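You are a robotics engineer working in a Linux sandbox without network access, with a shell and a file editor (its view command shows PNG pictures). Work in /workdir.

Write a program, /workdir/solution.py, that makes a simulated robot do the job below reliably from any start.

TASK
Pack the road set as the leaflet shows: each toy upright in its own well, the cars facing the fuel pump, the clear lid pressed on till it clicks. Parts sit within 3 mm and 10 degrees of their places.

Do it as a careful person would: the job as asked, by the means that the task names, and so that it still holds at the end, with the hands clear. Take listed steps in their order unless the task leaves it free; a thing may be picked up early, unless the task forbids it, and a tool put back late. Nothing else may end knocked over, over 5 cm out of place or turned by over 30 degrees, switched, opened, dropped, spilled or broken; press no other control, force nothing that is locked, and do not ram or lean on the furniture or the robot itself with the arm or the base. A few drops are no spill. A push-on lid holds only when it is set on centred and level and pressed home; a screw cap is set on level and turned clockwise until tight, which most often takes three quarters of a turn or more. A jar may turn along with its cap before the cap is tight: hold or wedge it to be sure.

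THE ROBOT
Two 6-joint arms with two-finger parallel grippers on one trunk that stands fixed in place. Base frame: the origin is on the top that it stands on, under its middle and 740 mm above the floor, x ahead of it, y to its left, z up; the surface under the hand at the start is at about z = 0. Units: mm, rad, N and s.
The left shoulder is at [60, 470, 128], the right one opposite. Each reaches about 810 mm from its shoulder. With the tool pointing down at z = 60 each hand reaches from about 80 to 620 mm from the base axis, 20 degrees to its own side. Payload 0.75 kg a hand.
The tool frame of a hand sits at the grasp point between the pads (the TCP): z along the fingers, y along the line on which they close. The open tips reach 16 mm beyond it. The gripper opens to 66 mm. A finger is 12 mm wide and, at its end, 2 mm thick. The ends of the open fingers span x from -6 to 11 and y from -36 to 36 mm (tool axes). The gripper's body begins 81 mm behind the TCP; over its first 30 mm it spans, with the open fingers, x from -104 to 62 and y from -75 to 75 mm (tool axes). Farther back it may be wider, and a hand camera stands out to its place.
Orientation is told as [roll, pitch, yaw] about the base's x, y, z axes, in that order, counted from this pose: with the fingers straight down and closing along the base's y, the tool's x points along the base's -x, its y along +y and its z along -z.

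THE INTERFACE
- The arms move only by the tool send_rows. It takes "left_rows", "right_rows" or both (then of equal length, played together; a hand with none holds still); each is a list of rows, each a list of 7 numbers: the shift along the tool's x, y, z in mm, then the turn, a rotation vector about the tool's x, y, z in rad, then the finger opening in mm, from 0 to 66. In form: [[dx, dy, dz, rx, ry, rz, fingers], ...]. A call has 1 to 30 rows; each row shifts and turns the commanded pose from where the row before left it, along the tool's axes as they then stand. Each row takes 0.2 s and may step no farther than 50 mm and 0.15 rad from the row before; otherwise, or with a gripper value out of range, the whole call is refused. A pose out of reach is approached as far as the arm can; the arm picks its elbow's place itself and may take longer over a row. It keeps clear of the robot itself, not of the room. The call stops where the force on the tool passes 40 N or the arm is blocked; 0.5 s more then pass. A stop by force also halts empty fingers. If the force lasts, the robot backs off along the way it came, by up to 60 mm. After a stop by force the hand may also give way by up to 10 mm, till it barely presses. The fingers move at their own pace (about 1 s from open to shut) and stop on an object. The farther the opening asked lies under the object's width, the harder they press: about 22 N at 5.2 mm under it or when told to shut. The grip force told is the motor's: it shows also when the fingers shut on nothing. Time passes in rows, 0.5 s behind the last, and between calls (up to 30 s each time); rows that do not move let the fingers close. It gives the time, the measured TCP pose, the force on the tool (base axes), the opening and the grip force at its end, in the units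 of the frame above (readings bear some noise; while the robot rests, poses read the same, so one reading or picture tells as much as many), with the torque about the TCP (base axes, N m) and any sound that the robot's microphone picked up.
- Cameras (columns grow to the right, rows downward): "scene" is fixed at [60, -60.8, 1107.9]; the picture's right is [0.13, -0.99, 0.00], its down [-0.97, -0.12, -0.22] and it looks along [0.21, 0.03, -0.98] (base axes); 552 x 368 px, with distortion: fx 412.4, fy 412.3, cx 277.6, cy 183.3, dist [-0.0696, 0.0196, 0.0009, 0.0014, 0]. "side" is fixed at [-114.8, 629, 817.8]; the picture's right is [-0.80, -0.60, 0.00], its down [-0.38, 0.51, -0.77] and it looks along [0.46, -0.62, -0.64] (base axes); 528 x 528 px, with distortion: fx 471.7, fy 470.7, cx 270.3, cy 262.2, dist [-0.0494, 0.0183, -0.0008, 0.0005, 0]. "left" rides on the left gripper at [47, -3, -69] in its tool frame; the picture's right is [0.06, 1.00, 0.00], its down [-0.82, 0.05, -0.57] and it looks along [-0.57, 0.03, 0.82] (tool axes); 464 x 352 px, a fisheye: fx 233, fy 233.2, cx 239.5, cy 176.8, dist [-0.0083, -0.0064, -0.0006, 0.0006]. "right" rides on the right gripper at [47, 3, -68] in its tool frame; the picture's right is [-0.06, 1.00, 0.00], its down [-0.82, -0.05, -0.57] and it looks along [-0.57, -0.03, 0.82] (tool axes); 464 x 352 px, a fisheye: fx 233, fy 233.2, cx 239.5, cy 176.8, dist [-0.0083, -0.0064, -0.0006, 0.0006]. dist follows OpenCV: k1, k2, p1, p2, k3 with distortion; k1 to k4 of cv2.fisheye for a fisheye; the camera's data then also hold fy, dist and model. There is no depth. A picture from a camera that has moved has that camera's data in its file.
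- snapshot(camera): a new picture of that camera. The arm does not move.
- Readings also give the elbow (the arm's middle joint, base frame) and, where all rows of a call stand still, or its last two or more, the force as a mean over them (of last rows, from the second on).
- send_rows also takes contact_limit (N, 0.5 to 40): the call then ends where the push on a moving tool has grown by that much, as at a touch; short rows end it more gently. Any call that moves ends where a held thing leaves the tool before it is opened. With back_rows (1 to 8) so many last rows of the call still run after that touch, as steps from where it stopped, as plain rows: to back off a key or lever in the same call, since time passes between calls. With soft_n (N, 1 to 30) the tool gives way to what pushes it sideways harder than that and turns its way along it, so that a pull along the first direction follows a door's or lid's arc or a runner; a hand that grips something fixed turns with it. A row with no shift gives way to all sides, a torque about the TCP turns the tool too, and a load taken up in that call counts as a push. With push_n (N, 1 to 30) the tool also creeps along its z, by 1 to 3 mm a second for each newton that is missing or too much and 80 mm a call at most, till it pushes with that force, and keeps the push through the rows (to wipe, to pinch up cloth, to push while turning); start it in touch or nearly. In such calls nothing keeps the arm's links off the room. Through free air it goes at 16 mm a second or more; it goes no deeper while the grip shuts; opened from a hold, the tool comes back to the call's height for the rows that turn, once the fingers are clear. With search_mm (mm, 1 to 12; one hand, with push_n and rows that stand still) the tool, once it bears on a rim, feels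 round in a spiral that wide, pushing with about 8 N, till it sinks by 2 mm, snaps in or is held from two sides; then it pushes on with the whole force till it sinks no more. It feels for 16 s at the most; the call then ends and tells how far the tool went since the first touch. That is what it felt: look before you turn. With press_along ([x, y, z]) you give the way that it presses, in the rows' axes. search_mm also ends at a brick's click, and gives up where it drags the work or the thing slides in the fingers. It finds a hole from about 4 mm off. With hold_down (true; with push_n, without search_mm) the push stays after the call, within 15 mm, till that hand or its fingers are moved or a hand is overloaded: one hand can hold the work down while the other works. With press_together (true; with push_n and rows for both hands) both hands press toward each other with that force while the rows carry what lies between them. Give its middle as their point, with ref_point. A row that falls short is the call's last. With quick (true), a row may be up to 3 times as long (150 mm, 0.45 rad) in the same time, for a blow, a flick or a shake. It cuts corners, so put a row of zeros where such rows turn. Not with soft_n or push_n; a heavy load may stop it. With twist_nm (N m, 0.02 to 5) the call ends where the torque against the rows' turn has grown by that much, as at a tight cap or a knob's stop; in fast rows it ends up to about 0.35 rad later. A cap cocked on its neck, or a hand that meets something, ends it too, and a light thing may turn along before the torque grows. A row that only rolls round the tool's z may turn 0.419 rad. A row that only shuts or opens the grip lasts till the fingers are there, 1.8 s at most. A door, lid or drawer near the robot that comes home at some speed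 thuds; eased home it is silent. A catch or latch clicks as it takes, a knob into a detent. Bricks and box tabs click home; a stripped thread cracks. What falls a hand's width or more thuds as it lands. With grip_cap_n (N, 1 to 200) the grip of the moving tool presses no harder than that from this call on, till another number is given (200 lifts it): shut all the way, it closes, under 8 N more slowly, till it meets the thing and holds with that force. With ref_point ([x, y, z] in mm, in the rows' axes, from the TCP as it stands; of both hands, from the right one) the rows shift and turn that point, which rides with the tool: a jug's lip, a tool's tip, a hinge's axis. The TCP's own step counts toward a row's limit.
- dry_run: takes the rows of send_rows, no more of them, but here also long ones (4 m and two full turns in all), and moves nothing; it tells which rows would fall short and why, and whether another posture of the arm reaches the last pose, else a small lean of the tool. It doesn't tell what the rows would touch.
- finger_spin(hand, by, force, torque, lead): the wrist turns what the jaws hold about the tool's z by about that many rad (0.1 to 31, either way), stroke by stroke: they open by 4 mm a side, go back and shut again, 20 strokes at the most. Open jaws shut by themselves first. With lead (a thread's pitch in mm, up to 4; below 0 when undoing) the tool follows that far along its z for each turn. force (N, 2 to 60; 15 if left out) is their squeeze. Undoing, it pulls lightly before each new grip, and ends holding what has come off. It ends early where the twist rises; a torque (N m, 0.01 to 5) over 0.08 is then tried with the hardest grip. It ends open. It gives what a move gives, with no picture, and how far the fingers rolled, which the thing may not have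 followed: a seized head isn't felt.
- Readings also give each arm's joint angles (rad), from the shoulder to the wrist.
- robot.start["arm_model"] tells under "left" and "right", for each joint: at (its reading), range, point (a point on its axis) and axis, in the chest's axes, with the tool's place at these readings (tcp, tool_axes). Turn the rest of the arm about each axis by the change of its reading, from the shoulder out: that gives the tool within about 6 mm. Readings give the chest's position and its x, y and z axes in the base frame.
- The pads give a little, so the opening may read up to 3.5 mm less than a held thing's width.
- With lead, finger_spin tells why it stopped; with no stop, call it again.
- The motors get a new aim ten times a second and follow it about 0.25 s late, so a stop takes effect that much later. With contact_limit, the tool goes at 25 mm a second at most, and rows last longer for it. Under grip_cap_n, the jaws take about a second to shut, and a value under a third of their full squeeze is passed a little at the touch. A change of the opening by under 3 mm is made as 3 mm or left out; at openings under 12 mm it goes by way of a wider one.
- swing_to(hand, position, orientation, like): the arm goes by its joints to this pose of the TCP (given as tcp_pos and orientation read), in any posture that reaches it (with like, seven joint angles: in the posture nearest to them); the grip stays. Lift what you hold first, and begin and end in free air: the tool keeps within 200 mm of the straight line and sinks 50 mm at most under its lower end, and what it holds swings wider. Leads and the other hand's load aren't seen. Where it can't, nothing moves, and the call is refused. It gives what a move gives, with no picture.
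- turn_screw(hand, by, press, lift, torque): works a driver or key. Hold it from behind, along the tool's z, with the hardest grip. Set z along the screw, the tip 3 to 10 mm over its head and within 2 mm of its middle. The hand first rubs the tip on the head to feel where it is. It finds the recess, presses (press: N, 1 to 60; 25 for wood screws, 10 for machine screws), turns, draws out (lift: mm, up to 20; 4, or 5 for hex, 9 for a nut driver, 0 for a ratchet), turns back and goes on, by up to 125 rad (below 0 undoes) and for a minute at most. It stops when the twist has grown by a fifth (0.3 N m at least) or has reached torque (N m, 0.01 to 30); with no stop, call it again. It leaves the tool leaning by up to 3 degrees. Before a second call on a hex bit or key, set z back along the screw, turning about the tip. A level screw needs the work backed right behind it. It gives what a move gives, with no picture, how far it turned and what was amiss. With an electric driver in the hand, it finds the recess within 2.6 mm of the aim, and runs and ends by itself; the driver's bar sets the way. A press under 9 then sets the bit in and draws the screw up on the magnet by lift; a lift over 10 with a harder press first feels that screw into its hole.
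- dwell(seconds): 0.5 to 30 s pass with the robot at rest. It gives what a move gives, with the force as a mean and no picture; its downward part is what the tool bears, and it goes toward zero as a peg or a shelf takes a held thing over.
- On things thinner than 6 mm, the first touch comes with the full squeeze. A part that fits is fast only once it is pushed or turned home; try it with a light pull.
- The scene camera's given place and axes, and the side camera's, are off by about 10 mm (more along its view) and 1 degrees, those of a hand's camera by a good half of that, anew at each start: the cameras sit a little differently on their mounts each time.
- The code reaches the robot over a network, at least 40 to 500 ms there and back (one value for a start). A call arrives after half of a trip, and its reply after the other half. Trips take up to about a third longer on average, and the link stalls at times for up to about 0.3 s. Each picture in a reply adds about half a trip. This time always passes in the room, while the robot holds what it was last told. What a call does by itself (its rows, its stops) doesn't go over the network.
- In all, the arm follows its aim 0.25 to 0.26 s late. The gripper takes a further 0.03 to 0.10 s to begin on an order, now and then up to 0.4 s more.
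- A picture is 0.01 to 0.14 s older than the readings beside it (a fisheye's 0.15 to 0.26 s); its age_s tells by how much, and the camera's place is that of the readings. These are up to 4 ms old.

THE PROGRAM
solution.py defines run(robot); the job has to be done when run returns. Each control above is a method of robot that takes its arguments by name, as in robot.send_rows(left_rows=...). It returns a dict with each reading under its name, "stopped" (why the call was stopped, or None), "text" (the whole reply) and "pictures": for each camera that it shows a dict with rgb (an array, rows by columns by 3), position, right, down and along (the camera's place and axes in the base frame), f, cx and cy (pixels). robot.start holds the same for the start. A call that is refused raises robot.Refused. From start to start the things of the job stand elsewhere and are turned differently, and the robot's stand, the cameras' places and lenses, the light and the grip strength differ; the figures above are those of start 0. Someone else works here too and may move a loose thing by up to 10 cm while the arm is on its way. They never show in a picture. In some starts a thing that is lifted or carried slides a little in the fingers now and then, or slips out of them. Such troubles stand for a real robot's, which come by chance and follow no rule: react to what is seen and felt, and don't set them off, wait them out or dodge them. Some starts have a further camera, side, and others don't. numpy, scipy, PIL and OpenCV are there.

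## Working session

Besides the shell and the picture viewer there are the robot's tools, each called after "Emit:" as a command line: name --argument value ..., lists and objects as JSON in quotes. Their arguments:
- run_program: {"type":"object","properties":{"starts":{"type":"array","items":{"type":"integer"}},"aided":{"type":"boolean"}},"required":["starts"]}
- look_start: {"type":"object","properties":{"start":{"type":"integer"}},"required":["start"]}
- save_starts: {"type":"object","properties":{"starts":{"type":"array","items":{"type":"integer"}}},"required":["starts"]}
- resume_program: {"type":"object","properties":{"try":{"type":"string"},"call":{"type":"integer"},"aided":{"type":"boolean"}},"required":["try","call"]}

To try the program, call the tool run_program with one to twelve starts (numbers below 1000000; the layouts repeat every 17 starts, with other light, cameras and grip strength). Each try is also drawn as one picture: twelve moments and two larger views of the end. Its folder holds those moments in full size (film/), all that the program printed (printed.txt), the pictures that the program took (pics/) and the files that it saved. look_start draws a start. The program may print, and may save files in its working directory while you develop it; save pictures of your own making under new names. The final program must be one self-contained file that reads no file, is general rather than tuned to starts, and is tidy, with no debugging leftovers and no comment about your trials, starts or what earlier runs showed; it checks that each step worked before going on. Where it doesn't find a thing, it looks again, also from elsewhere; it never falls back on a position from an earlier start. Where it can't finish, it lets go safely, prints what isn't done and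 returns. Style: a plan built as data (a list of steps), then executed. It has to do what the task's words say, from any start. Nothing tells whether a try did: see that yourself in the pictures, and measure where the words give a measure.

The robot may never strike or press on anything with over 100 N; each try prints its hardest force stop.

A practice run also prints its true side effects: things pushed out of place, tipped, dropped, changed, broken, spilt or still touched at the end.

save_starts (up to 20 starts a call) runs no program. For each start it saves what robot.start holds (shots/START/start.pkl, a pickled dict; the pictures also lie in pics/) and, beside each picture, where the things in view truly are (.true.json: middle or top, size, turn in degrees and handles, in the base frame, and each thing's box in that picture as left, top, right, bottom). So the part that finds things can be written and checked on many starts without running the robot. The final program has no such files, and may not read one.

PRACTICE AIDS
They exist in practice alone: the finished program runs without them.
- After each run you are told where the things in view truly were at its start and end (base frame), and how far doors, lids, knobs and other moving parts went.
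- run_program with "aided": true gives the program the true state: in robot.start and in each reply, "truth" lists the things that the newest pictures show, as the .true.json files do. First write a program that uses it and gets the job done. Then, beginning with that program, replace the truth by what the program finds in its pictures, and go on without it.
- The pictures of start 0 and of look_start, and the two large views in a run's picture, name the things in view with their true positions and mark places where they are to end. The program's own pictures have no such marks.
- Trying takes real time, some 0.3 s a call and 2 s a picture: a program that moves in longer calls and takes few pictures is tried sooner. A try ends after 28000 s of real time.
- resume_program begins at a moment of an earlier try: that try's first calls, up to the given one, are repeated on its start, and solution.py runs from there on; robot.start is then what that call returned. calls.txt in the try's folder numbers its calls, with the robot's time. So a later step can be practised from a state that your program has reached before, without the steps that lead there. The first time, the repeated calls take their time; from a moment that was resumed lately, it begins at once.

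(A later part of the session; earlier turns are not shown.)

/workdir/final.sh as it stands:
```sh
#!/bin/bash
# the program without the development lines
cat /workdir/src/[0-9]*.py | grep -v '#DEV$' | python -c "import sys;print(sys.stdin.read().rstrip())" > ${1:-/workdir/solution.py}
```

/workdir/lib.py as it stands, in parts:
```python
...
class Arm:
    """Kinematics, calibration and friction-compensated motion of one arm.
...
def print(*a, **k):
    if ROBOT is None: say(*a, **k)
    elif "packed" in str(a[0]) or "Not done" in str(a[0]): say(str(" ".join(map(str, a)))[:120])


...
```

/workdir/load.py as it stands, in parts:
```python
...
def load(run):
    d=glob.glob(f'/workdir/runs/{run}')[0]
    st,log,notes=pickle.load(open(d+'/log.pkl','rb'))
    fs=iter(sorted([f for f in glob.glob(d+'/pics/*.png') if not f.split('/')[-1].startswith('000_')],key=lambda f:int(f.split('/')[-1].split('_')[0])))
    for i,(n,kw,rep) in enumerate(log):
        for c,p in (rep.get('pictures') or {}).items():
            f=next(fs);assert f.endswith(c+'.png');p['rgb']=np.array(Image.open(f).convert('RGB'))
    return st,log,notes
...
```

```bash
cd /workdir && export OMP_NUM_THREADS=1 && python - <<'EOF'
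import pickle,glob,numpy as np
np.set_printoptions(precision=3,suppress=True,linewidth=200)
for d in sorted(glob.glob('shots/*/start.pkl'),key=lambda p:int(p.split('/')[1])):
    s=pickle.load(open(d,'rb'))
    print(d.split('/')[1].rjust(4),'L',np.array(s['left_tcp_pos']).round(),np.array(s['left_orientation']).round(2),np.array(s['left_joint angles']).round(2),'R',np.array(s['right_tcp_pos']).round(),np.array(s['right_orientation']).round(2),np.array(s['right_joint angles']).round(2))
s=pickle.load(open('shots/457/start.pkl','rb'))
print(s['arm_model']['left']['range'])
EOF
sed -n 1,255p src/60_planner.py | sed -n 1,110p
```

```text
   0 L [394. 471. 202.] [ 0.    0.02 -0.  ] [-0.   -0.06  0.    1.74 -0.    1.49 -0.  ] R [ 309. -391.  334.] [-0.    0.02  0.  ] [ 0.31 -0.26  0.    1.49  0.    1.93  0.3 ]
   1 L [396. 472. 282.] [-0.    0.02  0.  ] [-0.   -0.05  0.    1.45  0.    1.76 -0.  ] R [ 273. -377.  289.] [-0.    0.01  0.  ] [ 0.41 -0.39  0.    1.76  0.    1.79  0.41]
   2 L [396. 469. 279.] [0.   0.02 0.  ] [ 0.   -0.05  0.    1.46 -0.    1.75  0.  ] R [ 252. -395.  285.] [-0.01  0.01 -0.  ] [ 0.38 -0.48  0.    1.84 -0.    1.8   0.38]
   3 L [287.  -0. 218.] [ 0.02  0.01 -0.01] [1.12 0.76 0.   0.43 0.   1.98 1.11] R [ 336. -433.  311.] [-0.    0.02  0.  ] [ 0.14 -0.22  0.    1.53 -0.    1.85  0.13]
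   4 L [396. 469. 248.] [0.   0.02 0.  ] [ 0.   -0.06  0.    1.58 -0.    1.65  0.  ] R [ 286. -408.  255.] [-0.01  0.02  0.  ] [ 0.27 -0.4   0.    1.88 -0.    1.68  0.27]
   5 L [395. 470. 251.] [ 0.    0.02 -0.01] [ 0.   -0.06  0.    1.57 -0.    1.66 -0.  ] R [ 270. -396.  259.] [-0.    0.01  0.  ] [ 0.34 -0.44  0.    1.9   0.    1.7   0.34]
   6 L [394. 471. 202.] [ 0.    0.02 -0.  ] [-0.   -0.06  0.    1.74  0.    1.49 -0.01] R [ 269. -389.  304.] [-0.01  0.01  0.  ] [ 0.37 -0.4   0.    1.72  0.    1.84  0.37]
   7 L [394. 469. 202.] [0.   0.02 0.  ] [ 0.   -0.06  0.    1.74 -0.    1.49  0.  ] R [ 337. -368.  331.] [-0.01  0.02 -0.  ] [ 0.35 -0.15  0.    1.39  0.    1.92  0.35]
   8 L [396. 472. 243.] [-0.    0.02  0.  ] [-0.   -0.07  0.    1.6   0.    1.63 -0.  ] R [ 304. -460.  250.] [-0.    0.02  0.  ] [ 0.04 -0.36  0.    1.87 -0.    1.65  0.04]
   9 L [395. 469. 239.] [ 0.    0.02 -0.  ] [ 0.   -0.07  0.    1.61 -0.    1.62 -0.  ] R [ 349. -437.  247.] [-0.    0.02  0.  ] [ 0.12 -0.22  0.    1.74 -0.    1.63  0.12]
  10 L [394. 470. 202.] [0.   0.02 0.  ] [ 0.   -0.06  0.    1.74 -0.    1.49  0.  ] R [ 285. -306.  330.] [-0.01  0.02  0.  ] [ 0.63 -0.2   0.    1.45  0.    1.92  0.62]
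  11 L [394. 470. 202.] [ 0.    0.02 -0.  ] [ 0.   -0.06  0.    1.74 -0.    1.49 -0.  ] R [ 285. -408.  332.] [-0.    0.02  0.  ] [ 0.27 -0.35  0.    1.58 -0.    1.93  0.27]
  12 L [394. 469. 202.] [ 0.    0.02 -0.  ] [ 0.   -0.06  0.    1.74 -0.    1.49 -0.  ] R [ 318. -437.  328.] [-0.    0.02 -0.  ] [ 0.13 -0.27  0.    1.52 -0.    1.91  0.13]
  13 L [396. 469. 272.] [0.   0.02 0.  ] [ 0.   -0.06  0.    1.49 -0.    1.73  0.  ] R [ 366. -338.  278.] [-0.01  0.02  0.  ] [ 0.41 -0.06  0.    1.48 -0.    1.75  0.4 ]
  14 L [395. 472. 235.] [-0.    0.02  0.  ] [-0.   -0.07  0.    1.63  0.    1.6  -0.  ] R [ 322. -477.  242.] [-0.    0.02  0.  ] [-0.03 -0.31  0.    1.85 -0.    1.62 -0.03]
  15 L [288.  -5. 218.] [ 0.02  0.01 -0.01] [1.12 0.85 0.   0.24 0.   2.07 1.12] R [ 383. -354.  288.] [-0.01  0.02  0.  ] [ 0.35 -0.02  0.    1.4  -0.    1.79  0.34]
  16 L [396. 468. 285.] [0.   0.02 0.  ] [ 0.   -0.05  0.    1.44 -0.    1.77  0.  ] R [ 292. -442.  291.] [-0.    0.01  0.  ] [ 0.12 -0.38  0.    1.74 -0.    1.79  0.12]
 457 L [288.  -6. 221.] [ 0.01  0.   -0.01] [1.12 0.88 0.   0.18 0.   2.09 1.12] R [ 342. -321.  265.] [-0.01  0.02  0.  ] [ 0.49 -0.12  0.    1.58  0.    1.7   0.48]
[[-3.05433, 3.05433], [-1.81514, 1.22173], [0.0, 0.0], [0.03491, 3.10669], [-3.05433, 3.05433], [-1.8326, 2.19911], [-3.05433, 3.05433]]
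# ---------------------------------------------------------------- choosing grasps and transfers

CONTACT = np.array([3.5, 0, 14.0])
STEEPEST = 66 * DEG
PICK_GAP, RELEASE_GAP = 12.0, 8.0
TRANSFER_COST = 3.0


def spare_pinches(kind):
    """Pinches for a toy that lies awkwardly: from each spot on it straight through to one that faces the other way."""
    for point, axis in zip(kind.surface[0], unit(kind.surface[1])):
        origins = point + 1.5 * np.cross(axis, sphere_points(8)) - 100 * axis
        widths = 100 - np.minimum(kind.cast(origins, np.tile(axis, (8, 1)))[0], 100)
        middle = point - axis * widths.mean() / 2
        if np.ptp(widths) < 1.1 and 4 < widths.mean() < OPEN - 6:
            yield middle, axis, widths.mean(), np.linalg.norm(middle - kind.centre) / 10 + np.ptp(widths)


@cache
def grasps_of(kind, spare=False):
    """The tool's poses in the toy's frame with which the fingertips can pinch it, their widths and demerits."""
    pinches, step = (spare_pinches(kind), 15) if spare else (kind.pinches, 7.5)
    poses, widths, demerits = [], [], []
    pitches = np.arange(0, 360, step) * DEG
    for (point, axis, width, demerit), side, pitch in itertools.product(pinches, (1, -1), pitches):
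        y = axis * side
        across = unit(np.cross(y, Z if abs(y[2]) < 0.9 else X))
        z = across * np.sin(pitch) + np.cross(y, across) * np.cos(pitch)
        pose = frame(np.c_[np.cross(y, z), y, z], point) @ shift(-CONTACT)
        if kind.distances(apply(pose, finger_points(width + 4))).min() > 0:
            poses.append(pose), widths.append(width), demerits.append(demerit)
    return np.array(poses), np.array(widths), np.array(demerits)


def finger_sweep(opening, ups):
    """The fingers' points in the tool's frame on their way straight down, for each direction of up."""
    rises = np.array([0, 9, 19, 30])[:, None, None] * ups[:, None, None]
    return (finger_points(min(opening, OPEN)) + rises).reshape(len(ups), -1, 3)


def hand_costs(world, arm, tools, width, gap, toy):
    """How awkward each tool pose is for taking or leaving a toy; infinite where it cannot be done."""
    costs = np.full(len(tools), np.inf)
    q = arm.inverse(tools)
    room = np.minimum(arm.room(q), arm.room(arm.inverse(shift(Z * 55) @ tools)) + 0.04)
    chosen = np.flatnonzero(room > 0.06)
    if len(chosen):
        tools, q = tools[chosen], q[chosen]
        fingers = apply(tools, finger_sweep(width + gap, tools[:, 2, :3]))
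        others = world.obstacles(toy)
        behind = clearance(arm, q, BODY_SKIN, others + world.floors, 15)
        beside = np.minimum(distances(fingers, others, 12).min(1), behind - 3)
        below = distances(fingers[:, :2 * len(FINGER_SKIN)], world.floors, 8).min(1)
        tilt = np.arccos(np.clip(-tools[:, 2, 2], -1, 1))
        cost = (tilt / 0.7) ** 2 + (0.1 / room[chosen]) ** 2 + (4 / beside) ** 2 + (2 / below) ** 2
        for snag in world.snags:
            cost += 5 * np.exp(-(((tools - snag)[:, :3] / [0.5, 0.5, 0.5, 25]) ** 2).sum((1, 2)))
        costs[chosen] = np.where((beside > 1.8) & (below > 0.9), cost, np.inf)
    return costs


def stance_costs(world, arm, toy, poses, gap, spare=False):
    """For toy poses that differ only in place and yaw: each grasp's cost, and the look-alike pose that suits it."""
    kind = toy.shape
    grasps, widths, _ = grasps_of(kind, spare)
    alike = poses[:, None] @ kind.alike[:1 if spare else None]
    tools = alike[:, :, None] @ grasps
    costs = np.full(tools.shape[:3], np.inf)
    from_above = (tools[0, :, :, 2, 2] < -np.cos(STEEPEST)) & (abs(tools[0, :, :, 2, 1]) < 0.6)
    for width in set(widths):
        turns, numbers = np.nonzero(from_above & (widths == width))
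        if len(turns):
            sweep = apply(grasps[numbers], finger_sweep(width + gap, tools[0, turns, numbers, 2, :3]))
            free = np.array([kind.distances(points).min() > 1 for points in sweep])
            turns, numbers = turns[free], numbers[free]
            for i in range(len(poses)):
                costs[i, turns, numbers] = hand_costs(world, arm, tools[i, turns, numbers], width, gap, toy)
    return costs.min(1), alike[np.arange(len(poses))[:, None], costs.argmin(1)]


def free_spots(world, toy):
    """Level places with room around them: two that both arms reach, and one in easy reach of each arm."""
    grid = table_grid(range(100, 440, 10), range(-420, 250, 10), [0]).astype(float)
    rings = [world.floor_levels(grid + way) for way in lathe((toy.shape.radius + 4, 0), sides=8)]
    grid[:, 2] = rings[0]
    room = distances(grid + 12 * Z, world.obstacles(toy) + [world.base], 90)
    room[np.ptp(rings, axis=0) > 0] = 0
    spots = []
    x, y, _ = grid.T
    for zone in (abs(y) < 90, abs(y) < 130, (y < -150) & (x > 220), y > 130):
        best = np.argmax(room * zone - 0.03 * np.hypot(x - 260, y + 100))
        if room[best] * zone[best] > toy.shape.radius + 4:
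            spots.append(grid[best])
            room[np.linalg.norm(grid - grid[best], axis=1) < 60] = 0
    return spots[:3]


def staging_poses(world, toy, rest):
    turns = toy.shape.turns if rest is toy.shape.rests[0] else 1
    yaws = np.arange(0, 2 * np.pi / turns - 0.01, 30 * DEG)
    return np.array([frame(Z * yaw, spot) @ rest for spot in free_spots(world, toy) for yaw in yaws])


@dataclass
class Transfer:
    """One pick and place: the arm takes the toy (posed as source) by the grasp and leaves it posed as target."""
    toy: Thing
    arm: Arm
    grasp: np.ndarray
    width: float
```

```bash
cd /workdir && cat src/50_world.py && cat dev.py && cat build.sh
```

```text
# ---------------------------------------------------------------- the surroundings, free space and paths

def solid(*parts):
    return Shape([("grey", part) for part in parts], spacing=4)


TABLE = solid(box(1600, 1600, -60, 0))
MAT_SHAPE = Shape([("mat", box(320, 842, 0, MAT_TOP))], spacing=8)
LEAFLET_SHEET = Shape([("white", prism([(0, 0), (141, 264), (144, 262), (3, 0)], 420))], spacing=6)
LEAFLET_STAND = solid(prism([(0, 0), (141, 264), (170, 264), (170, 0)], 426))
POT = Shape([("white", lathe((40, 0), (50, 78))), ("green", lathe((26, 78), (28, 120), (10, 135), sides=6))], spacing=3)
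PLANT = solid(lathe((42, 0), (53, 78), (48, 150), sides=12), lathe((42, 150), (42, 240), sides=8))
MAST = solid(lathe((64, 0), (64, 90), sides=10), lathe((40, 0), (40, 700), sides=8))
ARM_FOOT = solid(lathe((108, 0), (108, 45), (70, 100), (70, 190), sides=10))
UNEXPLORED = solid(box(600, 1200, 0, 115, 300), box(300, 1200, 0, 300, 670))
FLANGE_TOP = -4.6
BASE_BLOCK = solid(box(280, 170, MAT_TOP - BASE_TOP, 0), box(290, 180, MAT_TOP - BASE_TOP, FLANGE_TOP),
                   *(box(282, 4, -9, 5.4, y=y) for y in (-84, 84)), *(box(4, 172, -9, 5.4, x=x) for x in (-139, 139)))
# The clear lid is known by its handle.
LID_HEIGHT, HANDLE_WIDTH = 59.5, 13.7
HANDLE = Shape([("blue", rounded_box(89.7, HANDLE_WIDTH, LID_HEIGHT, LID_HEIGHT + 19.7, 2.8))])
LID_BULK = solid(box(290, 180, 0, LID_HEIGHT), *HANDLE.parts)

FINGER_SKIN = solid(FINGER_BLADE, FINGER_ROOT).skin(6.5)
BODY_SKIN = solid(box(60, 152, -113, -79), box(28, 26, -88, -58, 50), box(74, 92, -235, -111),
                  prism([(-108, -100), (-72, -88), (-25, -98), (-25, -152), (-102, -152)], 56)).skin(15)
LINK_RADIUS = 42.0


def finger_points(opening):
    finger = FINGER_SKIN + Y * opening / 2
    return np.vstack([finger, finger * MIRROR])


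def hand_points(opening):
    return np.vstack([finger_points(opening), BODY_SKIN])


def distances(points, things, far):
    """Each point's distance from the things, up to far."""
    flat = points.reshape(-1, 3)
    free = np.full(len(flat), float(far))
    columns = np.ascontiguousarray(flat.T)
    for thing in things:
        corners = apply(thing.pose, thing.shape.corners)
        near = np.flatnonzero(columns[2] < corners[:, 2].max() + far)
        for axis in (1, 0):
            values = columns[axis, near]
            near = near[(values > corners[:, axis].min() - far) & (values < corners[:, axis].max() + far)]
        if len(near):
            free[near] = np.minimum(free[near], thing.shape.distances(apply(inv(thing.pose), flat[near])).min(1))
    return free.reshape(points.shape[:-1])


def clearance(arm, q, points, things, far=20.0):
    """For a stack of joint positions, the least room that the forearm and the tool's points have."""
    elbow, wrist, tool, _ = arm.links(q)
    forearm = wrist[:, None] + (elbow - wrist)[:, None] * np.linspace(0, 1, 7)[:, None]
    return np.minimum(distances(apply(tool, points), things, far).min(1),
                      distances(forearm, things, far + LINK_RADIUS).min(1) - LINK_RADIUS)


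def route(arm, goal, points, things):
    """Joint positions that lead from where the arm is to the goal with room to spare."""
    def tight(path):
        steps = np.vstack([np.linspace(a, b, 2 + int((abs(b - a) * [30, 30, 25, 14, 14, 9]).max()))
                           for a, b in zip(path, path[1:])])
        return clearance(arm, steps, points, things).min() < needed

    start = arm.goal
    needed = min(16, clearance(arm, np.array([start, goal]), points, things).min() - 2)
    detours = [[]] + [[(start + goal) / 2 + [0, -lift, 0, 0, 0, 0]] for lift in (0.04, 0.1)]
    for rise in (25, 55, 100):
        detours.append([arm.inverse(shift(Z * rise) @ arm.forward(q)) for q in (start, goal)])
    random = np.random.default_rng(0)
    for spread in np.linspace(0.15, 0.7, 200):
        detours.append([start + (goal - start) * part + random.normal(0, spread, 6) * [0.6, 0.5, 0.5, 0.3, 0.5, 1]
                        - [0, 0.1, 0, 0, 0, 0] for part in ((0.5,) if spread < 0.4 else (0.2, 0.8))])
    for detour in detours:
        if all(arm.room(q) > 0 for q in detour) and not tight([start, *detour, goal]):
            return [*detour, goal]
    raise Trouble(f"there is no free path for the {arm.name} arm")


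class World:
    """What is known to stand on the table."""

    def __init__(self, arms):
        self.table = Thing("table", TABLE, np.eye(4))
        self.robot_parts = [Thing("mast", MAST, np.eye(4))]
        self.robot_parts += [Thing("arm foot", ARM_FOOT, shift(arm.shoulder * [1, 1, 0])) for arm in arms]
        self.fixtures = self.robot_parts[:]
        self.unexplored = Thing("unexplored space", UNEXPLORED, np.eye(4))
        self.toys, self.last_seen = [], {}
        self.snags = []  # tool poses at which a pinch or an entry has failed
        self.base = self.lid = self.lid_place = self.mat = None

    @property
    def floors(self):
        return [thing for thing in (self.table, self.mat, self.base) if thing]

    def obstacles(self, *without):
        lid = [Thing("lid", LID_BULK, self.lid.pose)] if self.lid and self.lid not in without else []
        things = self.fixtures + self.toys + lid + [self.unexplored]
        return [thing for thing in things if thing and thing not in without]

    def floor_levels(self, points):
        """The height of the table, the mat or the base's top under each point."""
        levels = np.zeros(len(points))
        for thing, level in ((self.mat, MAT_TOP), (self.base, BASE_TOP)):
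            if thing:
                levels[(abs(apply(inv(thing.pose), points)[:, :2]) < thing.shape.corners[:, :2].max(0)).all(1)] = level
        return levels

    def buried(self, kind, poses):
        """For a stack of poses: how deep the toy would lie, on average, in what is solid. The wells are hollow."""
        points = apply(poses, kind.cover[::2])
        on_base = apply(inv(self.base.pose), points)[..., None, :2]
        beside_wells = (abs(on_base - WELL_PLACES) - WELL_SIZES / 2).max(-1).min(-1)
        depth = np.minimum(-distances(points, self.floors + self.fixtures, 0), beside_wells)
        return np.maximum(depth - 2, 0).mean(1)

    def has_room_for(self, toy):
        """Whether a toy could really be where it seems to be."""
        floor = self.floor_levels(toy.centre[None])[0]
        lowest = apply(toy.pose, toy.shape.corners)[:, 2].min()
        apart = all(np.linalg.norm(toy.centre - other.centre) > 12 for other in self.toys)
        return apart and -WELL_DEPTH - 5 < lowest - floor < 25 and self.buried(toy.shape, toy.pose[None])[0] < 0.7

    def forget(self, toy):
        self.toys = [other for other in self.toys if other is not toy]
        self.last_seen[toy.name] = toy

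    def right_way_up(self, toy):
        """The toy's pose, with the likelier end of a drum as its top.

        A drum's ends look alike; one that lies has tipped off the mat or from its last place, top outward."""
        outward = unit((apply(inv(self.mat.pose), toy.centre) / MAT_SHAPE.corners.max(0) * [1, 1, 0]) ** 9)
        if last := self.last_seen.get(toy.name):
            outward = (unit(toy.centre - last.centre) + 2 * last.pose[:3, 2]) * [1, 1, 0]
        if toy.name == "drum" and toy.pose[:3, 2] @ (3 * Z + outward) < 0:
            return turned(toy.pose, toy.pose[:3, 0] * np.pi, toy.centre)
        return toy.pose

    def empty_wells(self):
        return [well for well in WELLS if all(toy.well is not well for toy in self.toys)]

    def lid_covers_base(self):
        if not self.lid:
            return False
        inside = apply(self.lid.pose, table_grid(range(-135, 136, 27), range(-80, 81, 20), [0]))
        return (self.floor_levels(inside) == BASE_TOP).any()

    def strays(self):
        """The toys that lie loose on the base."""
        return [toy for toy in self.toys if not toy.well and self.floor_levels(toy.centre[None])[0] == BASE_TOP]

    def well_under(self, toy):
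        """The free well of its kind in which a toy sits, if any. What shows of a drum or a cone there is round."""
        for well in self.empty_wells():
            if well.toy == toy.name:
                miss = min((difference(self.base.pose @ well.seat @ turn, toy.pose) for turn in toy.shape.alike),
                           key=lambda miss: np.linalg.norm(miss[3:]))
                turn = miss[3:5] if toy.name in ("drum", "cone") else miss[3:]
                if np.linalg.norm(miss[:3]) < 4.5 and np.linalg.norm(turn) < 10 * DEG:
                    return well
        return None

    def move_base(self, pose):
        self.base.pose = level_base(pose)
        for toy in self.toys:
            if toy.well:
                toy.pose = self.base.pose @ toy.well.seat

    def missing(self):
        """The names of the toys whose place is not known, in the order in which to look for them."""
        known = [toy.name for toy in self.toys]
        return [name for name in KINDS for _ in range(sum(well.toy == name for well in WELLS) - known.count(name))]




# ------------------------------------------------ development harness
import pickle, time, traceback


LIMIT = 1100
say = print


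def print(*a, **k):
    if ROBOT is None: say(*a, **k)
    elif "packed" in str(a[0]) or "Not done" in str(a[0]): say(str(" ".join(map(str, a)))[:120])


class Abort(BaseException):
    pass


class Logged:
    def __init__(self, robot):
        self.robot, self.start, self.Refused, self.log = robot, robot.start, robot.Refused, []
        self.notes = []

    def __getattr__(self, name):
        f = getattr(self.robot, name)

        def call(**kw):
            if len(self.log) > LIMIT: raise Abort()
            rep = f(**kw)
            slim = dict(rep)
            if rep.get("pictures"):
                slim["pictures"] = {c: {k: v for k, v in p.items() if k != "rgb"} for c, p in rep["pictures"].items()}
            self.log.append((name, kw, slim))
            return rep
        return call

    def note(self, tag, **data):
        self.notes.append((len(self.log), tag, data))

    def save(self):
        pickle.dump((self.start, self.log, self.notes), open("log.pkl", "wb"))


ROBOT = None


def note(tag, **data):
    if ROBOT:
        ROBOT.note(tag, **data)
        if tag == "trouble" and [n[2]["text"] for n in ROBOT.notes if n[1] == "trouble"].count(data["text"]) > 5: raise Abort()


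def dump(world):
    return dict(toys=[(t.name, t.pose, WELLS.index(t.well) if t.well else None) for t in world.toys], fixtures=[(t.name, t.pose) for t in world.fixtures],
                mat=world.mat and world.mat.pose, lid=world.lid and world.lid.pose, base=world.base.pose)


main = run


def experiment(robot):
    main(robot)


def run(robot):
    np.set_printoptions(suppress=True, linewidth=200, precision=2)
    global ROBOT
    robot = ROBOT = Logged(robot)
    try:
        experiment(robot)
    except Abort:
        say("ABORTED")
    except Exception:
        say(traceback.format_exc()[-900:])
    finally:
        robot.save()
#!/bin/bash
# usage: build.sh out.py [extra files]; concatenates src/*.py
out=$1; shift; cat /workdir/src/[0-9]*.py "$@" > $out
```

```bash
cd /workdir && ./build.sh solution.py dev.py
```

```text
(no output)
```

Emit:
run_program --starts '[457]' --aided true

```text
start 457: the program ran to its end; ended at 24 s after 13 calls; force stops 0; side effects: none; picture: runs/023_start457/film.png
truly, at the start (base frame, mm): road set base middle [386.0, 39.0, 20.0], turned -93.0 degrees; traffic cone middle [454.0, -180.0, 31.0], turned -102.0 degrees; traffic cone middle [375.0, -444.0, 22.0], turned -92.0 degrees; traffic cone middle [456.0, -256.0, 31.0], turned 165.0 degrees; traffic cone middle [402.0, -266.0, 31.0], turned -89.0 degrees; stop sign middle [358.0, -149.0, 37.0], turned 34.0 degrees; arrow sign middle [363.0, -240.0, 37.0], turned -174.0 degrees; road barrier middle [304.0, -200.0, 28.0], turned -96.0 degrees; toy drum middle [476.0, -413.0, 28.0], turned -96.0 degrees; road barrier middle [333.0, -327.0, 28.0], turned 72.0 degrees; toy drum middle [390.0, -317.0, 28.0], turned -98.0 degrees; traffic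 light middle [493.0, -327.0, 39.0], turned -83.0 degrees; little red car middle [121.0, 33.0, 15.0], turned -92.0 degrees; little blue car middle [50.0, -318.0, 15.0], turned 99.0 degrees; little green car middle [229.0, -10.0, 24.0], turned -162.0 degrees; fuel pump middle [143.0, -263.0, 8.0], turned -92.0 degrees
truly, at the end (base frame, mm): road set base middle [386.0, 39.0, 20.0], turned -93.0 degrees; traffic cone middle [454.0, -180.0, 31.0], turned -102.0 degrees; traffic cone middle [375.0, -444.0, 22.0], turned -92.0 degrees; traffic cone middle [456.0, -256.0, 31.0], turned 165.0 degrees; traffic cone middle [402.0, -266.0, 31.0], turned -89.0 degrees; stop sign middle [358.0, -149.0, 37.0], turned 34.0 degrees; arrow sign middle [363.0, -240.0, 37.0], turned -174.0 degrees; road barrier middle [304.0, -200.0, 28.0], turned -96.0 degrees; toy drum middle [476.0, -413.0, 28.0], turned -96.0 degrees; road barrier middle [333.0, -327.0, 28.0], turned 72.0 degrees; toy drum middle [390.0, -317.0, 28.0], turned -98.0 degrees; traffic light middle [493.0, -327.0, 39.0], turned -83.0 degrees; little red car middle [121.0, 33.0, 15.0], turned -92.0 degrees; little blue car middle [50.0, -318.0, 15.0], turned 99.0 degrees; little green car middle [229.0, -10.0, 24.0], turned -162.0 degrees; fuel pump middle [143.0, -263.0, 8.0], turned -92.0 degrees
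Not done: clear the view; calibrate on the base; survey the table; pack toy 1 of the leaflet's step 1; pack toy 2 of the
Toys not packed: cone, cone, cone, cone, stop sign, arrow sign, barrier, barrier, traffic light, drum, drum, red car, bl
ABORTED
```

```bash
cd /workdir && ./final.sh && export OMP_NUM_THREADS=1 && python - <<'EOF'
import pickle,numpy as np
from lib import *
np.set_printoptions(precision=3,suppress=True,linewidth=220)
st,log,notes=pickle.load(open('runs/023_start457/log.pkl','rb'))
class R: start=st
a=Arm(R,'left');print('crank',a.crank,'ik start',a.joints, st['left_joint angles'])
for i,(n,kw,r) in enumerate(log,1):
    if 'left_rows' in kw or kw.get('hand')=='left':
        a.reply=r
        print(i,n,len(kw.get('left_rows',[])),{k:np.round(v,3) for k,v in kw.items() if k not in('left_rows','hand')},r['stopped'])
        print('    tcp',r['left_tcp_pos'],r['left_orientation'],'q',r['left_joint angles'],'F',r['left_contact_force'],'ik',a.joints)
        if i in(4,7): print(np.array(kw['left_rows'])[:,:6].round(3)[:24]); print(r['text'][:700])
EOF
grep -n "def parked" -A8 src/*.py
```

```text
crank 0.19592879130793928 ik start [-1.125  0.87   0.196  0.001  2.088 -1.118] [1.124, 0.878, 0.0, 0.182, 0.002, 2.094, 1.117]
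3 swing_to 0 {'position': array([286.819,  -4.356, 235.613]), 'orientation': array([-0.016, -0.009, -0.007]), 'like': array([1.124, 0.878, 0.   , 0.182, 0.002, 2.094, 1.117])} None
    tcp [288.7, -7.3, 215.2] [0.019, 0.009, -0.007] q [1.124, 0.888, 0.0, 0.182, 0.0, 2.093, 1.117] F [0.8, -0.1, -2.3] ik [-1.124  0.862  0.234  0.     2.067 -1.117]
4 send_rows 4 {} None
    tcp [282.3, 6.2, 236.0] [0.024, 0.01, -0.007] q [1.124, 0.918, 0.0, 0.038, -0.002, 2.213, 1.117] F [0.3, -1.9, 0.5] ik [-1.124  0.759  0.36   0.002  2.049 -1.116]
[[  3.47    7.097  -8.828   0.008  -0.004  -0.   ]
 [  5.852  11.977   1.767  -0.001   0.001  -0.   ]
 [ -1.566  -3.22    2.267  -0.016   0.008   0.   ]
 [  6.084  12.507 -15.053   0.016  -0.008  -0.   ]]
time: 5.3
left_tcp_pos: [282.3, 6.2, 236.0]
left_orientation: [0.024, 0.01, -0.007]
left_contact_force: [0.3, -1.9, 0.5]
left_wrist_torque: [-0.02, -0.03, 0.0]
left_width: 66.0
left_grasp_force: 0.0
left_joint angles: [1.124, 0.918, 0.0, 0.038, -0.002, 2.213, 1.117]
left_elbow: [178.9, 221.9, 263.2]
right_tcp_pos: [341.6, -321.2, 265.0]
right_orientation: [-0.011, 0.016, 0.004]
right_contact_force: [0.8, 0.7, 0.0]
right_wrist_torque: [0.05, 0.02, 0.04]
right_width: 66.0
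right_grasp_force: 0.1
right_joint angles: [0.487, -0.117, 0.0, 1.581, -0.002, 1.696, 0.483]
right_elbow: [81.1, -458.9, 433.0]
left joints allow a turn about the tool's z of: [4.189, -1.92]
chest position: [0.0, -0.1, 127.8]
7 send_rows 22 {} stopped in row 22 (left hand): the arm was blocked; the commanded pose is now the measured one
    tcp [360.1, 61.1, 266.3] [-0.028, -0.019, 0.002] q [0.937, 0.862, 0.0, 0.033, 0.002, 2.213, 0.939] F [-0.2, 0.7, -1.0] ik [-0.937  0.702  0.356 -0.001  2.051 -0.939]
[[-23.454  24.629  -8.379  -0.001  -0.001  -0.001]
 [-18.773  24.778  -7.752  -0.001  -0.001  -0.   ]
 [-16.372  25.864  -7.104  -0.001  -0.001  -0.   ]
 [-13.909  26.708  -6.435  -0.001  -0.001  -0.   ]
 [-11.41   27.307  -5.744  -0.001  -0.001  -0.   ]
 [ -8.901  27.66   -5.036  -0.001  -0.001  -0.   ]
 [ -6.406  27.772  -4.31   -0.001  -0.     -0.   ]
 [ -3.95   27.647  -3.57   -0.001  -0.     -0.   ]
 [ -1.556  27.293  -2.817  -0.001  -0.     -0.   ]
 [  0.754  26.721  -2.052  -0.001  -0.     -0.   ]
 [  2.959  25.942  -1.278  -0.001  -0.     -0.   ]
 [  5.039  24.972  -0.497  -0.001   0.     -0.   ]
 [  6.977  23.827   0.291  -0.001   0.     -0.   ]
 [  8.758  22.524   1.081  -0.001   0.     -0.   ]
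 [ 10.368  21.084   1.874  -0.001   0.     -0.   ]
 [ 11.797  19.526   2.667  -0.001   0.     -0.   ]
 [ 13.035  17.873   3.457  -0.001   0.001  -0.   ]
 [ 14.076  16.146   4.244  -0.001   0.001  -0.   ]
 [ 14.918  14.367   5.025  -0.001   0.001  -0.   ]
 [ 15.557  12.56    5.799  -0.001   0.001  -0.   ]
 [ 15.996  10.746   6.562  -0.001   0.001  -0.   ]
 [  0.      0.      0.      0.      0.      0.   ]]
time: 14.7
left_tcp_pos: [360.1, 61.1, 266.3]
left_orientation: [-0.028, -0.019, 0.002]
left_contact_force: [-0.2, 0.7, -1.0]
left_wrist_torque: [0.05, 0.05, 0.04]
left_width: 66.0
left_grasp_force: 0.0
left_joint angles: [0.937, 0.862, 0.0, 0.033, 0.002, 2.213, 0.939]
left_elbow: [218.2, 254.8, 278.1]
right_tcp_pos: [257.0, -500.3, 268.4]
right_orientation: [-0.001, 0.005, -0.002]
right_contact_force: [0.3, 0.0, 0.4]
right_wrist_torque: [0.0, 0.05, 0.03]
right_width: 66.0
right_grasp_force: 0.0
right_joint angles: [-0.15, -0.515, 0.0, 1.918, -0.002, 1.742, -0.148]
right_elbow: [-34.9, -455.9, 418.8]
left joints allow a turn about the tool's z of: [0.0, 0.0]
chest position: [0.0, -0.1, 127.8
8 send_rows 3 {} None
    tcp [360.1, 61.1, 266.2] [-0.026, -0.02, 0.002] q [0.937, 0.862, 0.0, 0.033, 0.002, 2.213, 0.939] F [-0.9, 1.9, -2.0] ik [-0.938  0.704  0.351  0.001  2.054 -0.939]
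9 send_rows 3 {} None
    tcp [360.1, 61.1, 266.1] [-0.026, -0.02, 0.002] q [0.937, 0.862, 0.0, 0.035, 0.002, 2.213, 0.939] F [-1.2, 1.4, -2.0] ik [-0.938  0.703  0.353  0.001  2.052 -0.939]
10 send_rows 3 {} None
    tcp [360.2, 61.2, 266.0] [-0.026, -0.02, 0.002] q [0.937, 0.862, 0.0, 0.035, 0.002, 2.213, 0.937] F [-1.9, 1.3, -1.0] ik [-0.938  0.702  0.356  0.001  2.051 -0.939]
11 send_rows 3 {} None
    tcp [360.2, 61.2, 265.9] [-0.026, -0.02, 0.002] q [0.937, 0.862, 0.0, 0.035, 0.0, 2.213, 0.937] F [-0.6, 1.4, -0.6] ik [-0.938  0.701  0.359  0.001  2.049 -0.939]
12 send_rows 3 {} None
    tcp [360.2, 61.2, 265.8] [-0.026, -0.02, 0.002] q [0.937, 0.862, 0.0, 0.035, 0.0, 2.213, 0.937] F [-0.7, 1.1, -1.1] ik [-0.938  0.7    0.361  0.001  2.048 -0.939]
13 send_rows 3 {} None
    tcp [360.2, 61.2, 265.8] [-0.026, -0.02, 0.002] q [0.937, 0.862, 0.0, 0.037, 0.0, 2.213, 0.937] F [-1.4, 0.8, -0.9] ik [-0.938  0.7    0.361  0.001  2.048 -0.939]
src/45_calibration.py:49:def parked(arm):
src/45_calibration.py-50-    return tool_pose([260, arm.side * 500, 270], 0)
src/45_calibration.py-51-
src/45_calibration.py-52-
```

Emit:
save_starts --starts '[1703,1720,1737,1754,1771,1788,1805,1822,1839,1856,1715,1732,1749,1766,1783,1800,1817,1834,1851,1868]'

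```text
shots/1703: start.pkl, pics/000_scene.true.json, pics/000_right.true.json, pics/000_left.true.json, pics/000_side.true.json
shots/1720: start.pkl, pics/000_scene.true.json, pics/000_right.true.json, pics/000_left.true.json, pics/000_side.true.json
shots/1737: start.pkl, pics/000_scene.true.json, pics/000_right.true.json, pics/000_left.true.json, pics/000_side.true.json
shots/1754: start.pkl, pics/000_scene.true.json, pics/000_right.true.json, pics/000_left.true.json, pics/000_side.true.json
shots/1771: start.pkl, pics/000_scene.true.json, pics/000_right.true.json, pics/000_left.true.json, pics/000_side.true.json
shots/1788: start.pkl, pics/000_scene.true.json, pics/000_right.true.json, pics/000_left.true.json, pics/000_side.true.json
shots/1805: start.pkl, pics/000_scene.true.json, pics/000_right.true.json, pics/000_left.true.json, pics/000_side.true.json
shots/1822: start.pkl, pics/000_scene.true.json, pics/000_right.true.json, pics/000_left.true.json, pics/000_side.true.json
shots/1839: start.pkl, pics/000_scene.true.json, pics/000_right.true.json, pics/000_left.true.json, pics/000_side.true.json
shots/1856: start.pkl, pics/000_scene.true.json, pics/000_right.true.json, pics/000_left.true.json, pics/000_side.true.json
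shots/1715: start.pkl, pics/000_scene.true.json, pics/000_right.true.json, pics/000_left.true.json, pics/000_side.true.json
shots/1732: start.pkl, pics/000_scene.true.json, pics/000_right.true.json, pics/000_left.true.json, pics/000_side.true.json
shots/1749: start.pkl, pics/000_scene.true.json, pics/000_right.true.json, pics/000_left.true.json, pics/000_side.true.json
shots/1766: start.pkl, pics/000_scene.true.json, pics/000_right.true.json, pics/000_left.true.json, pics/000_side.true.json
shots/1783: start.pkl, pics/000_scene.true.json, pics/000_right.true.json, pics/000_left.true.json, pics/000_side.true.json
shots/1800: start.pkl, pics/000_scene.true.json, pics/000_right.true.json, pics/000_left.true.json, pics/000_side.true.json
shots/1817: start.pkl, pics/000_scene.true.json, pics/000_right.true.json, pics/000_left.true.json, pics/000_side.true.json
shots/1834: start.pkl, pics/000_scene.true.json, pics/000_right.true.json, pics/000_left.true.json, pics/000_side.true.json
shots/1851: start.pkl, pics/000_scene.true.json, pics/000_right.true.json, pics/000_left.true.json, pics/000_side.true.json
shots/1868: start.pkl, pics/000_scene.true.json, pics/000_right.true.json, pics/000_left.true.json, pics/000_side.true.json
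```

Emit:
save_starts --starts '[90001,90002,90003,90004,90005,90006,90007,90008,90009,90010,90011,90012,90013,90014,90015,90016,90017,512345,777777,999999]'

```text
shots/90001: start.pkl, pics/000_scene.true.json, pics/000_right.true.json, pics/000_left.true.json, pics/000_side.true.json
shots/90002: start.pkl, pics/000_scene.true.json, pics/000_right.true.json, pics/000_left.true.json, pics/000_side.true.json
shots/90003: start.pkl, pics/000_scene.true.json, pics/000_right.true.json, pics/000_left.true.json, pics/000_side.true.json
shots/90004: start.pkl, pics/000_scene.true.json, pics/000_right.true.json, pics/000_left.true.json, pics/000_side.true.json
shots/90005: start.pkl, pics/000_scene.true.json, pics/000_right.true.json, pics/000_left.true.json, pics/000_side.true.json
shots/90006: start.pkl, pics/000_scene.true.json, pics/000_right.true.json, pics/000_left.true.json, pics/000_side.true.json
shots/90007: start.pkl, pics/000_scene.true.json, pics/000_right.true.json, pics/000_left.true.json, pics/000_side.true.json
shots/90008: start.pkl, pics/000_scene.true.json, pics/000_right.true.json, pics/000_left.true.json, pics/000_side.true.json
shots/90009: start.pkl, pics/000_scene.true.json, pics/000_right.true.json, pics/000_left.true.json, pics/000_side.true.json
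shots/90010: start.pkl, pics/000_scene.true.json, pics/000_right.true.json, pics/000_left.true.json, pics/000_side.true.json
shots/90011: start.pkl, pics/000_scene.true.json, pics/000_right.true.json, pics/000_left.true.json, pics/000_side.true.json
shots/90012: start.pkl, pics/000_scene.true.json, pics/000_right.true.json, pics/000_left.true.json, pics/000_side.true.json
shots/90013: start.pkl, pics/000_scene.true.json, pics/000_right.true.json, pics/000_left.true.json, pics/000_side.true.json
shots/90014: start.pkl, pics/000_scene.true.json, pics/000_right.true.json, pics/000_left.true.json, pics/000_side.true.json
shots/90015: start.pkl, pics/000_scene.true.json, pics/000_right.true.json, pics/000_left.true.json, pics/000_side.true.json
shots/90016: start.pkl, pics/000_scene.true.json, pics/000_right.true.json, pics/000_left.true.json, pics/000_side.true.json
shots/90017: start.pkl, pics/000_scene.true.json, pics/000_right.true.json, pics/000_left.true.json, pics/000_side.true.json
shots/512345: start.pkl, pics/000_scene.true.json, pics/000_right.true.json, pics/000_left.true.json, pics/000_side.true.json
shots/777777: start.pkl, pics/000_scene.true.json, pics/000_right.true.json, pics/000_left.true.json, pics/000_side.true.json
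shots/999999: start.pkl, pics/000_scene.true.json, pics/000_right.true.json, pics/000_left.true.json, pics/000_side.true.json
```

```bash
cd /workdir; cat > sp.py <<'EOF'
import pickle,glob,numpy as np
np.set_printoptions(precision=2,suppress=True,linewidth=200)
for d in sorted(glob.glob('shots/*/start.pkl'),key=lambda p:(int(p.split('/')[1])%17,int(p.split('/')[1]))):
    n=int(d.split('/')[1])
    if n<17: continue
    s=pickle.load(open(d,'rb'))
    f=lambda h:f"{np.array(s[h+'_tcp_pos']).round().astype(int)} {np.array(s[h+'_joint angles'])[[0,1,3,5]]}"
    print(str(n).rjust(6),n%17,'L',f('left'),'R',f('right'),list(s['pictures']),s['arm_model']['left']['point'][1],np.round(s['chest position']))
EOF
python sp.py | sed "s/'//g"
```

```text
 90015 0 L [288   3 218] [1.12 0.72 0.5  1.95] R [ 303 -289  319] [ 0.64 -0.13  1.41  1.88] [scene, right, left, side] [60.0, 470.0, 0.0] [ -0.   0. 128.]
 90016 1 L [396 472 274] [-0.01 -0.05  1.48  1.73] R [ 310 -469  280] [ 0.01 -0.34  1.74  1.75] [scene, right, left, side] [60.0, 470.0, 0.0] [  0.   0. 128.]
 90017 2 L [396 469 286] [ 0.   -0.05  1.43  1.77] R [ 357 -397  291] [ 0.24 -0.15  1.52  1.78] [scene, right, left, side] [60.0, 470.0, 0.0] [  0.   0. 128.]
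  1703 3 L [288  -7 220] [1.13 0.87 0.19 2.09] R [ 293 -461  266] [ 0.04 -0.4   1.84  1.71] [scene, right, left, side] [60.0, 470.0, 0.0] [  0.   0. 128.]
  1720 3 L [395 471 202] [-0.01 -0.07  1.74  1.49] R [ 282 -310  336] [ 0.62 -0.21  1.44  1.94] [scene, right, left, side] [60.0, 470.0, 0.0] [  0.  -0. 128.]
  1737 3 L [287  -6 217] [1.12 0.84 0.27 2.05] R [ 253 -370  327] [ 0.48 -0.4   1.64  1.93] [scene, right, left, side] [60.0, 470.0, 0.0] [ -0.   0. 128.]
  1754 3 L [396 471 252] [-0.01 -0.07  1.57  1.66] R [ 365 -427  259] [ 0.14 -0.15  1.64  1.67] [scene, right, left, side] [60.0, 470.0, 0.0] [  0.  -0. 128.]
  1771 3 L [396 472 253] [-0.01 -0.06  1.56  1.66] R [ 342 -439  260] [ 0.11 -0.23  1.72  1.68] [scene, right, left, side] [60.0, 470.0, 0.0] [  0.  -0. 128.]
  1788 3 L [394 472 202] [-0.01 -0.07  1.74  1.49] R [ 292 -346  316] [ 0.49 -0.27  1.56  1.87] [scene, right, left, side] [60.0, 470.0, 0.0] [ -0.  -0. 128.]
  1805 3 L [394 472 202] [-0.01 -0.07  1.74  1.49] R [ 309 -338  316] [ 0.49 -0.21  1.5   1.87] [scene, right, left, side] [60.0, 470.0, 0.0] [ -0.  -0. 128.]
  1822 3 L [395 472 202] [-0.01 -0.07  1.74  1.49] R [ 308 -318  307] [ 0.55 -0.18  1.51  1.84] [scene, right, left, side] [60.0, 470.0, 0.0] [ -0.  -0. 128.]
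  1839 3 L [396 472 275] [-0.01 -0.05  1.48  1.74] R [ 358 -443  282] [ 0.09 -0.17  1.58  1.75] [scene, right, left, side] [60.0, 470.0, 0.0] [ -0.   0. 128.]
  1856 3 L [395 472 238] [-0.01 -0.07  1.62  1.61] R [ 336 -351  245] [ 0.41 -0.18  1.72  1.63] [scene, right, left, side] [60.0, 470.0, 0.0] [ -0.   0. 128.]
 90001 3 L [288  -6 218] [1.12 0.84 0.27 2.06] R [ 304 -340  344] [ 0.49 -0.2   1.39  1.97] [scene, right, left, side] [60.0, 470.0, 0.0] [ -0.  -0. 128.]
 90002 4 L [395 468 202] [ 0.01 -0.07  1.73  1.49] R [ 301 -368  351] [ 0.4  -0.23  1.4   1.99] [scene, right, left, side] [60.0, 470.0, 0.0] [ -0.  -0. 128.]
 90003 5 L [396 469 294] [ 0.   -0.04  1.4   1.81] R [ 283 -442  301] [ 0.13 -0.41  1.73  1.83] [scene, right, left, side] [60.0, 470.0, 0.0] [ -0.   0. 128.]
 90004 6 L [396 471 263] [-0.   -0.06  1.52  1.7 ] R [ 372 -390  270] [ 0.25 -0.1   1.55  1.71] [scene, right, left, side] [60.0, 470.0, 0.0] [ -0.  -0. 128.]
 90005 7 L [395 469 241] [ 0.01 -0.07  1.61  1.62] R [ 304 -450  249] [ 0.08 -0.37  1.87  1.65] [scene, right, left, side] [60.0, 470.0, 0.0] [  0.   0. 128.]
 90006 8 L [396 472 272] [-0.01 -0.06  1.49  1.73] R [ 317 -385  278] [ 0.32 -0.27  1.69  1.74] [scene, right, left, side] [60.0, 470.0, 0.0] [  0.  -0. 128.]
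999999 8 L [396 472 256] [-0.01 -0.06  1.55  1.67] R [ 372 -411  263] [ 0.19 -0.12  1.59  1.69] [scene, right, left, side] [60.0, 470.0, 0.0] [  0.   0. 128.]
 90007 9 L [394 469 202] [ 0.   -0.07  1.74  1.49] R [ 264 -362  314] [ 0.49 -0.37  1.66  1.87] [scene, right, left, side] [60.0, 470.0, 0.0] [ -0.   0. 128.]
 90008 10 L [396 470 289] [ 0.   -0.04  1.42  1.79] R [ 288 -303  296] [ 0.63 -0.22  1.58  1.8 ] [scene, right, left, side] [60.0, 470.0, 0.0] [ -0.   0. 128.]
777777 10 L [395 470 262] [ 0.   -0.06  1.53  1.7 ] R [ 345 -360  270] [ 0.37 -0.16  1.61  1.71] [scene, right, left, side] [60.0, 470.0, 0.0] [ -0.   0. 128.]
 90009 11 L [287  -2 218] [1.12 0.77 0.4  1.99] R [ 277 -315  321] [ 0.62 -0.25  1.52  1.89] [scene, right, left, side] [60.0, 470.0, 0.0] [ -0.  -0. 128.]
 90010 12 L [396 469 261] [ 0.   -0.06  1.53  1.69] R [ 254 -378  267] [ 0.45 -0.46  1.89  1.73] [scene, right, left, side] [60.0, 470.0, 0.0] [  0.  -0. 128.]
 90011 13 L [288   4 219] [1.12 0.72 0.5  1.95] R [ 262 -327  319] [ 0.62 -0.31  1.59  1.88] [scene, right, left, side] [60.0, 470.0, 0.0] [ -0.   0. 128.]
 90012 14 L [394 472 202] [-0.01 -0.07  1.73  1.49] R [ 312 -394  339] [ 0.29 -0.24  1.45  1.95] [scene, right, left, side] [60.0, 470.0, 0.0] [ -0.   0. 128.]
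   457 15 L [288  -6 221] [1.12 0.88 0.18 2.09] R [ 342 -321  265] [ 0.49 -0.12  1.58  1.7 ] [scene, right, left, side] [60.0, 470.0, 0.0] [  0.  -0. 128.]
  1715 15 L [395 469 239] [ 0.01 -0.07  1.61  1.61] R [ 402 -378  247] [ 0.26 -0.01  1.51  1.65] [scene, right, left, side] [60.0, 470.0, 0.0] [  0.   0. 128.]
  1732 15 L [395 469 258] [ 0.01 -0.06  1.54  1.68] R [ 289 -347  266] [ 0.49 -0.31  1.77  1.7 ] [scene, right, left, side] [60.0, 470.0, 0.0] [  0.   0. 128.]
  1749 15 L [394 469 202] [ 0.01 -0.07  1.74  1.49] R [ 284 -308  320] [ 0.63 -0.22  1.5   1.88] [scene, right, left, side] [60.0, 470.0, 0.0] [ -0.   0. 128.]
  1766 15 L [396 468 274] [ 0.01 -0.05  1.48  1.74] R [ 346 -393  282] [ 0.26 -0.18  1.59  1.75] [scene, right, left, side] [60.0, 470.0, 0.0] [  0.   0. 128.]
  1783 15 L [287  13 218] [1.11 0.65 0.63 1.89] R [ 369 -433  246] [ 0.12 -0.15  1.68  1.63] [scene, right, left, side] [60.0, 470.0, 0.0] [  0.  -0. 128.]
  1800 15 L [394 469 202] [ 0.01 -0.07  1.74  1.49] R [ 348 -420  321] [ 0.17 -0.17  1.45  1.88] [scene, right, left, side] [60.0, 470.0, 0.0] [  0.  -0. 128.]
  1817 15 L [394 469 214] [ 0.01 -0.07  1.7   1.53] R [ 389 -364  222] [ 0.31 -0.03  1.63  1.56] [scene, right, left, side] [60.0, 470.0, 0.0] [ -0.  -0. 128.]
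  1834 15 L [288   7 218] [1.11 0.69 0.56 1.92] R [ 275 -316  346] [ 0.62 -0.23  1.42  1.97] [scene, right, left, side] [60.0, 470.0, 0.0] [  0.  -0. 128.]
  1851 15 L [396 469 285] [ 0.01 -0.05  1.44  1.77] R [ 356 -361  292] [ 0.35 -0.12  1.49  1.79] [scene, right, left, side] [60.0, 470.0, 0.0] [ -0.   0. 128.]
  1868 15 L [396 468 264] [ 0.01 -0.06  1.52  1.7 ] R [ 404 -409  271] [ 0.17 -0.01  1.44  1.74] [scene, right, left, side] [60.0, 470.0, 0.0] [ -0.  -0. 128.]
 90013 15 L [287  25 219] [1.1  0.58 0.76 1.83] R [ 312 -398  261] [ 0.28 -0.3   1.78  1.68] [scene, right, left, side] [60.0, 470.0, 0.0] [  0.  -0. 128.]
 90014 16 L [288  -2 217] [1.12 0.78 0.39 2.  ] R [ 266 -324  348] [ 0.62 -0.27  1.45  1.98] [scene, right, left, side] [60.0, 470.0, 0.0] [ -0.  -0. 128.]
512345 16 L [396 468 258] [ 0.01 -0.06  1.54  1.68] R [ 329 -352  264] [ 0.42 -0.2   1.67  1.69] [scene, right, left, side] [60.0, 470.0, 0.0] [ -0.   0. 128.]
```

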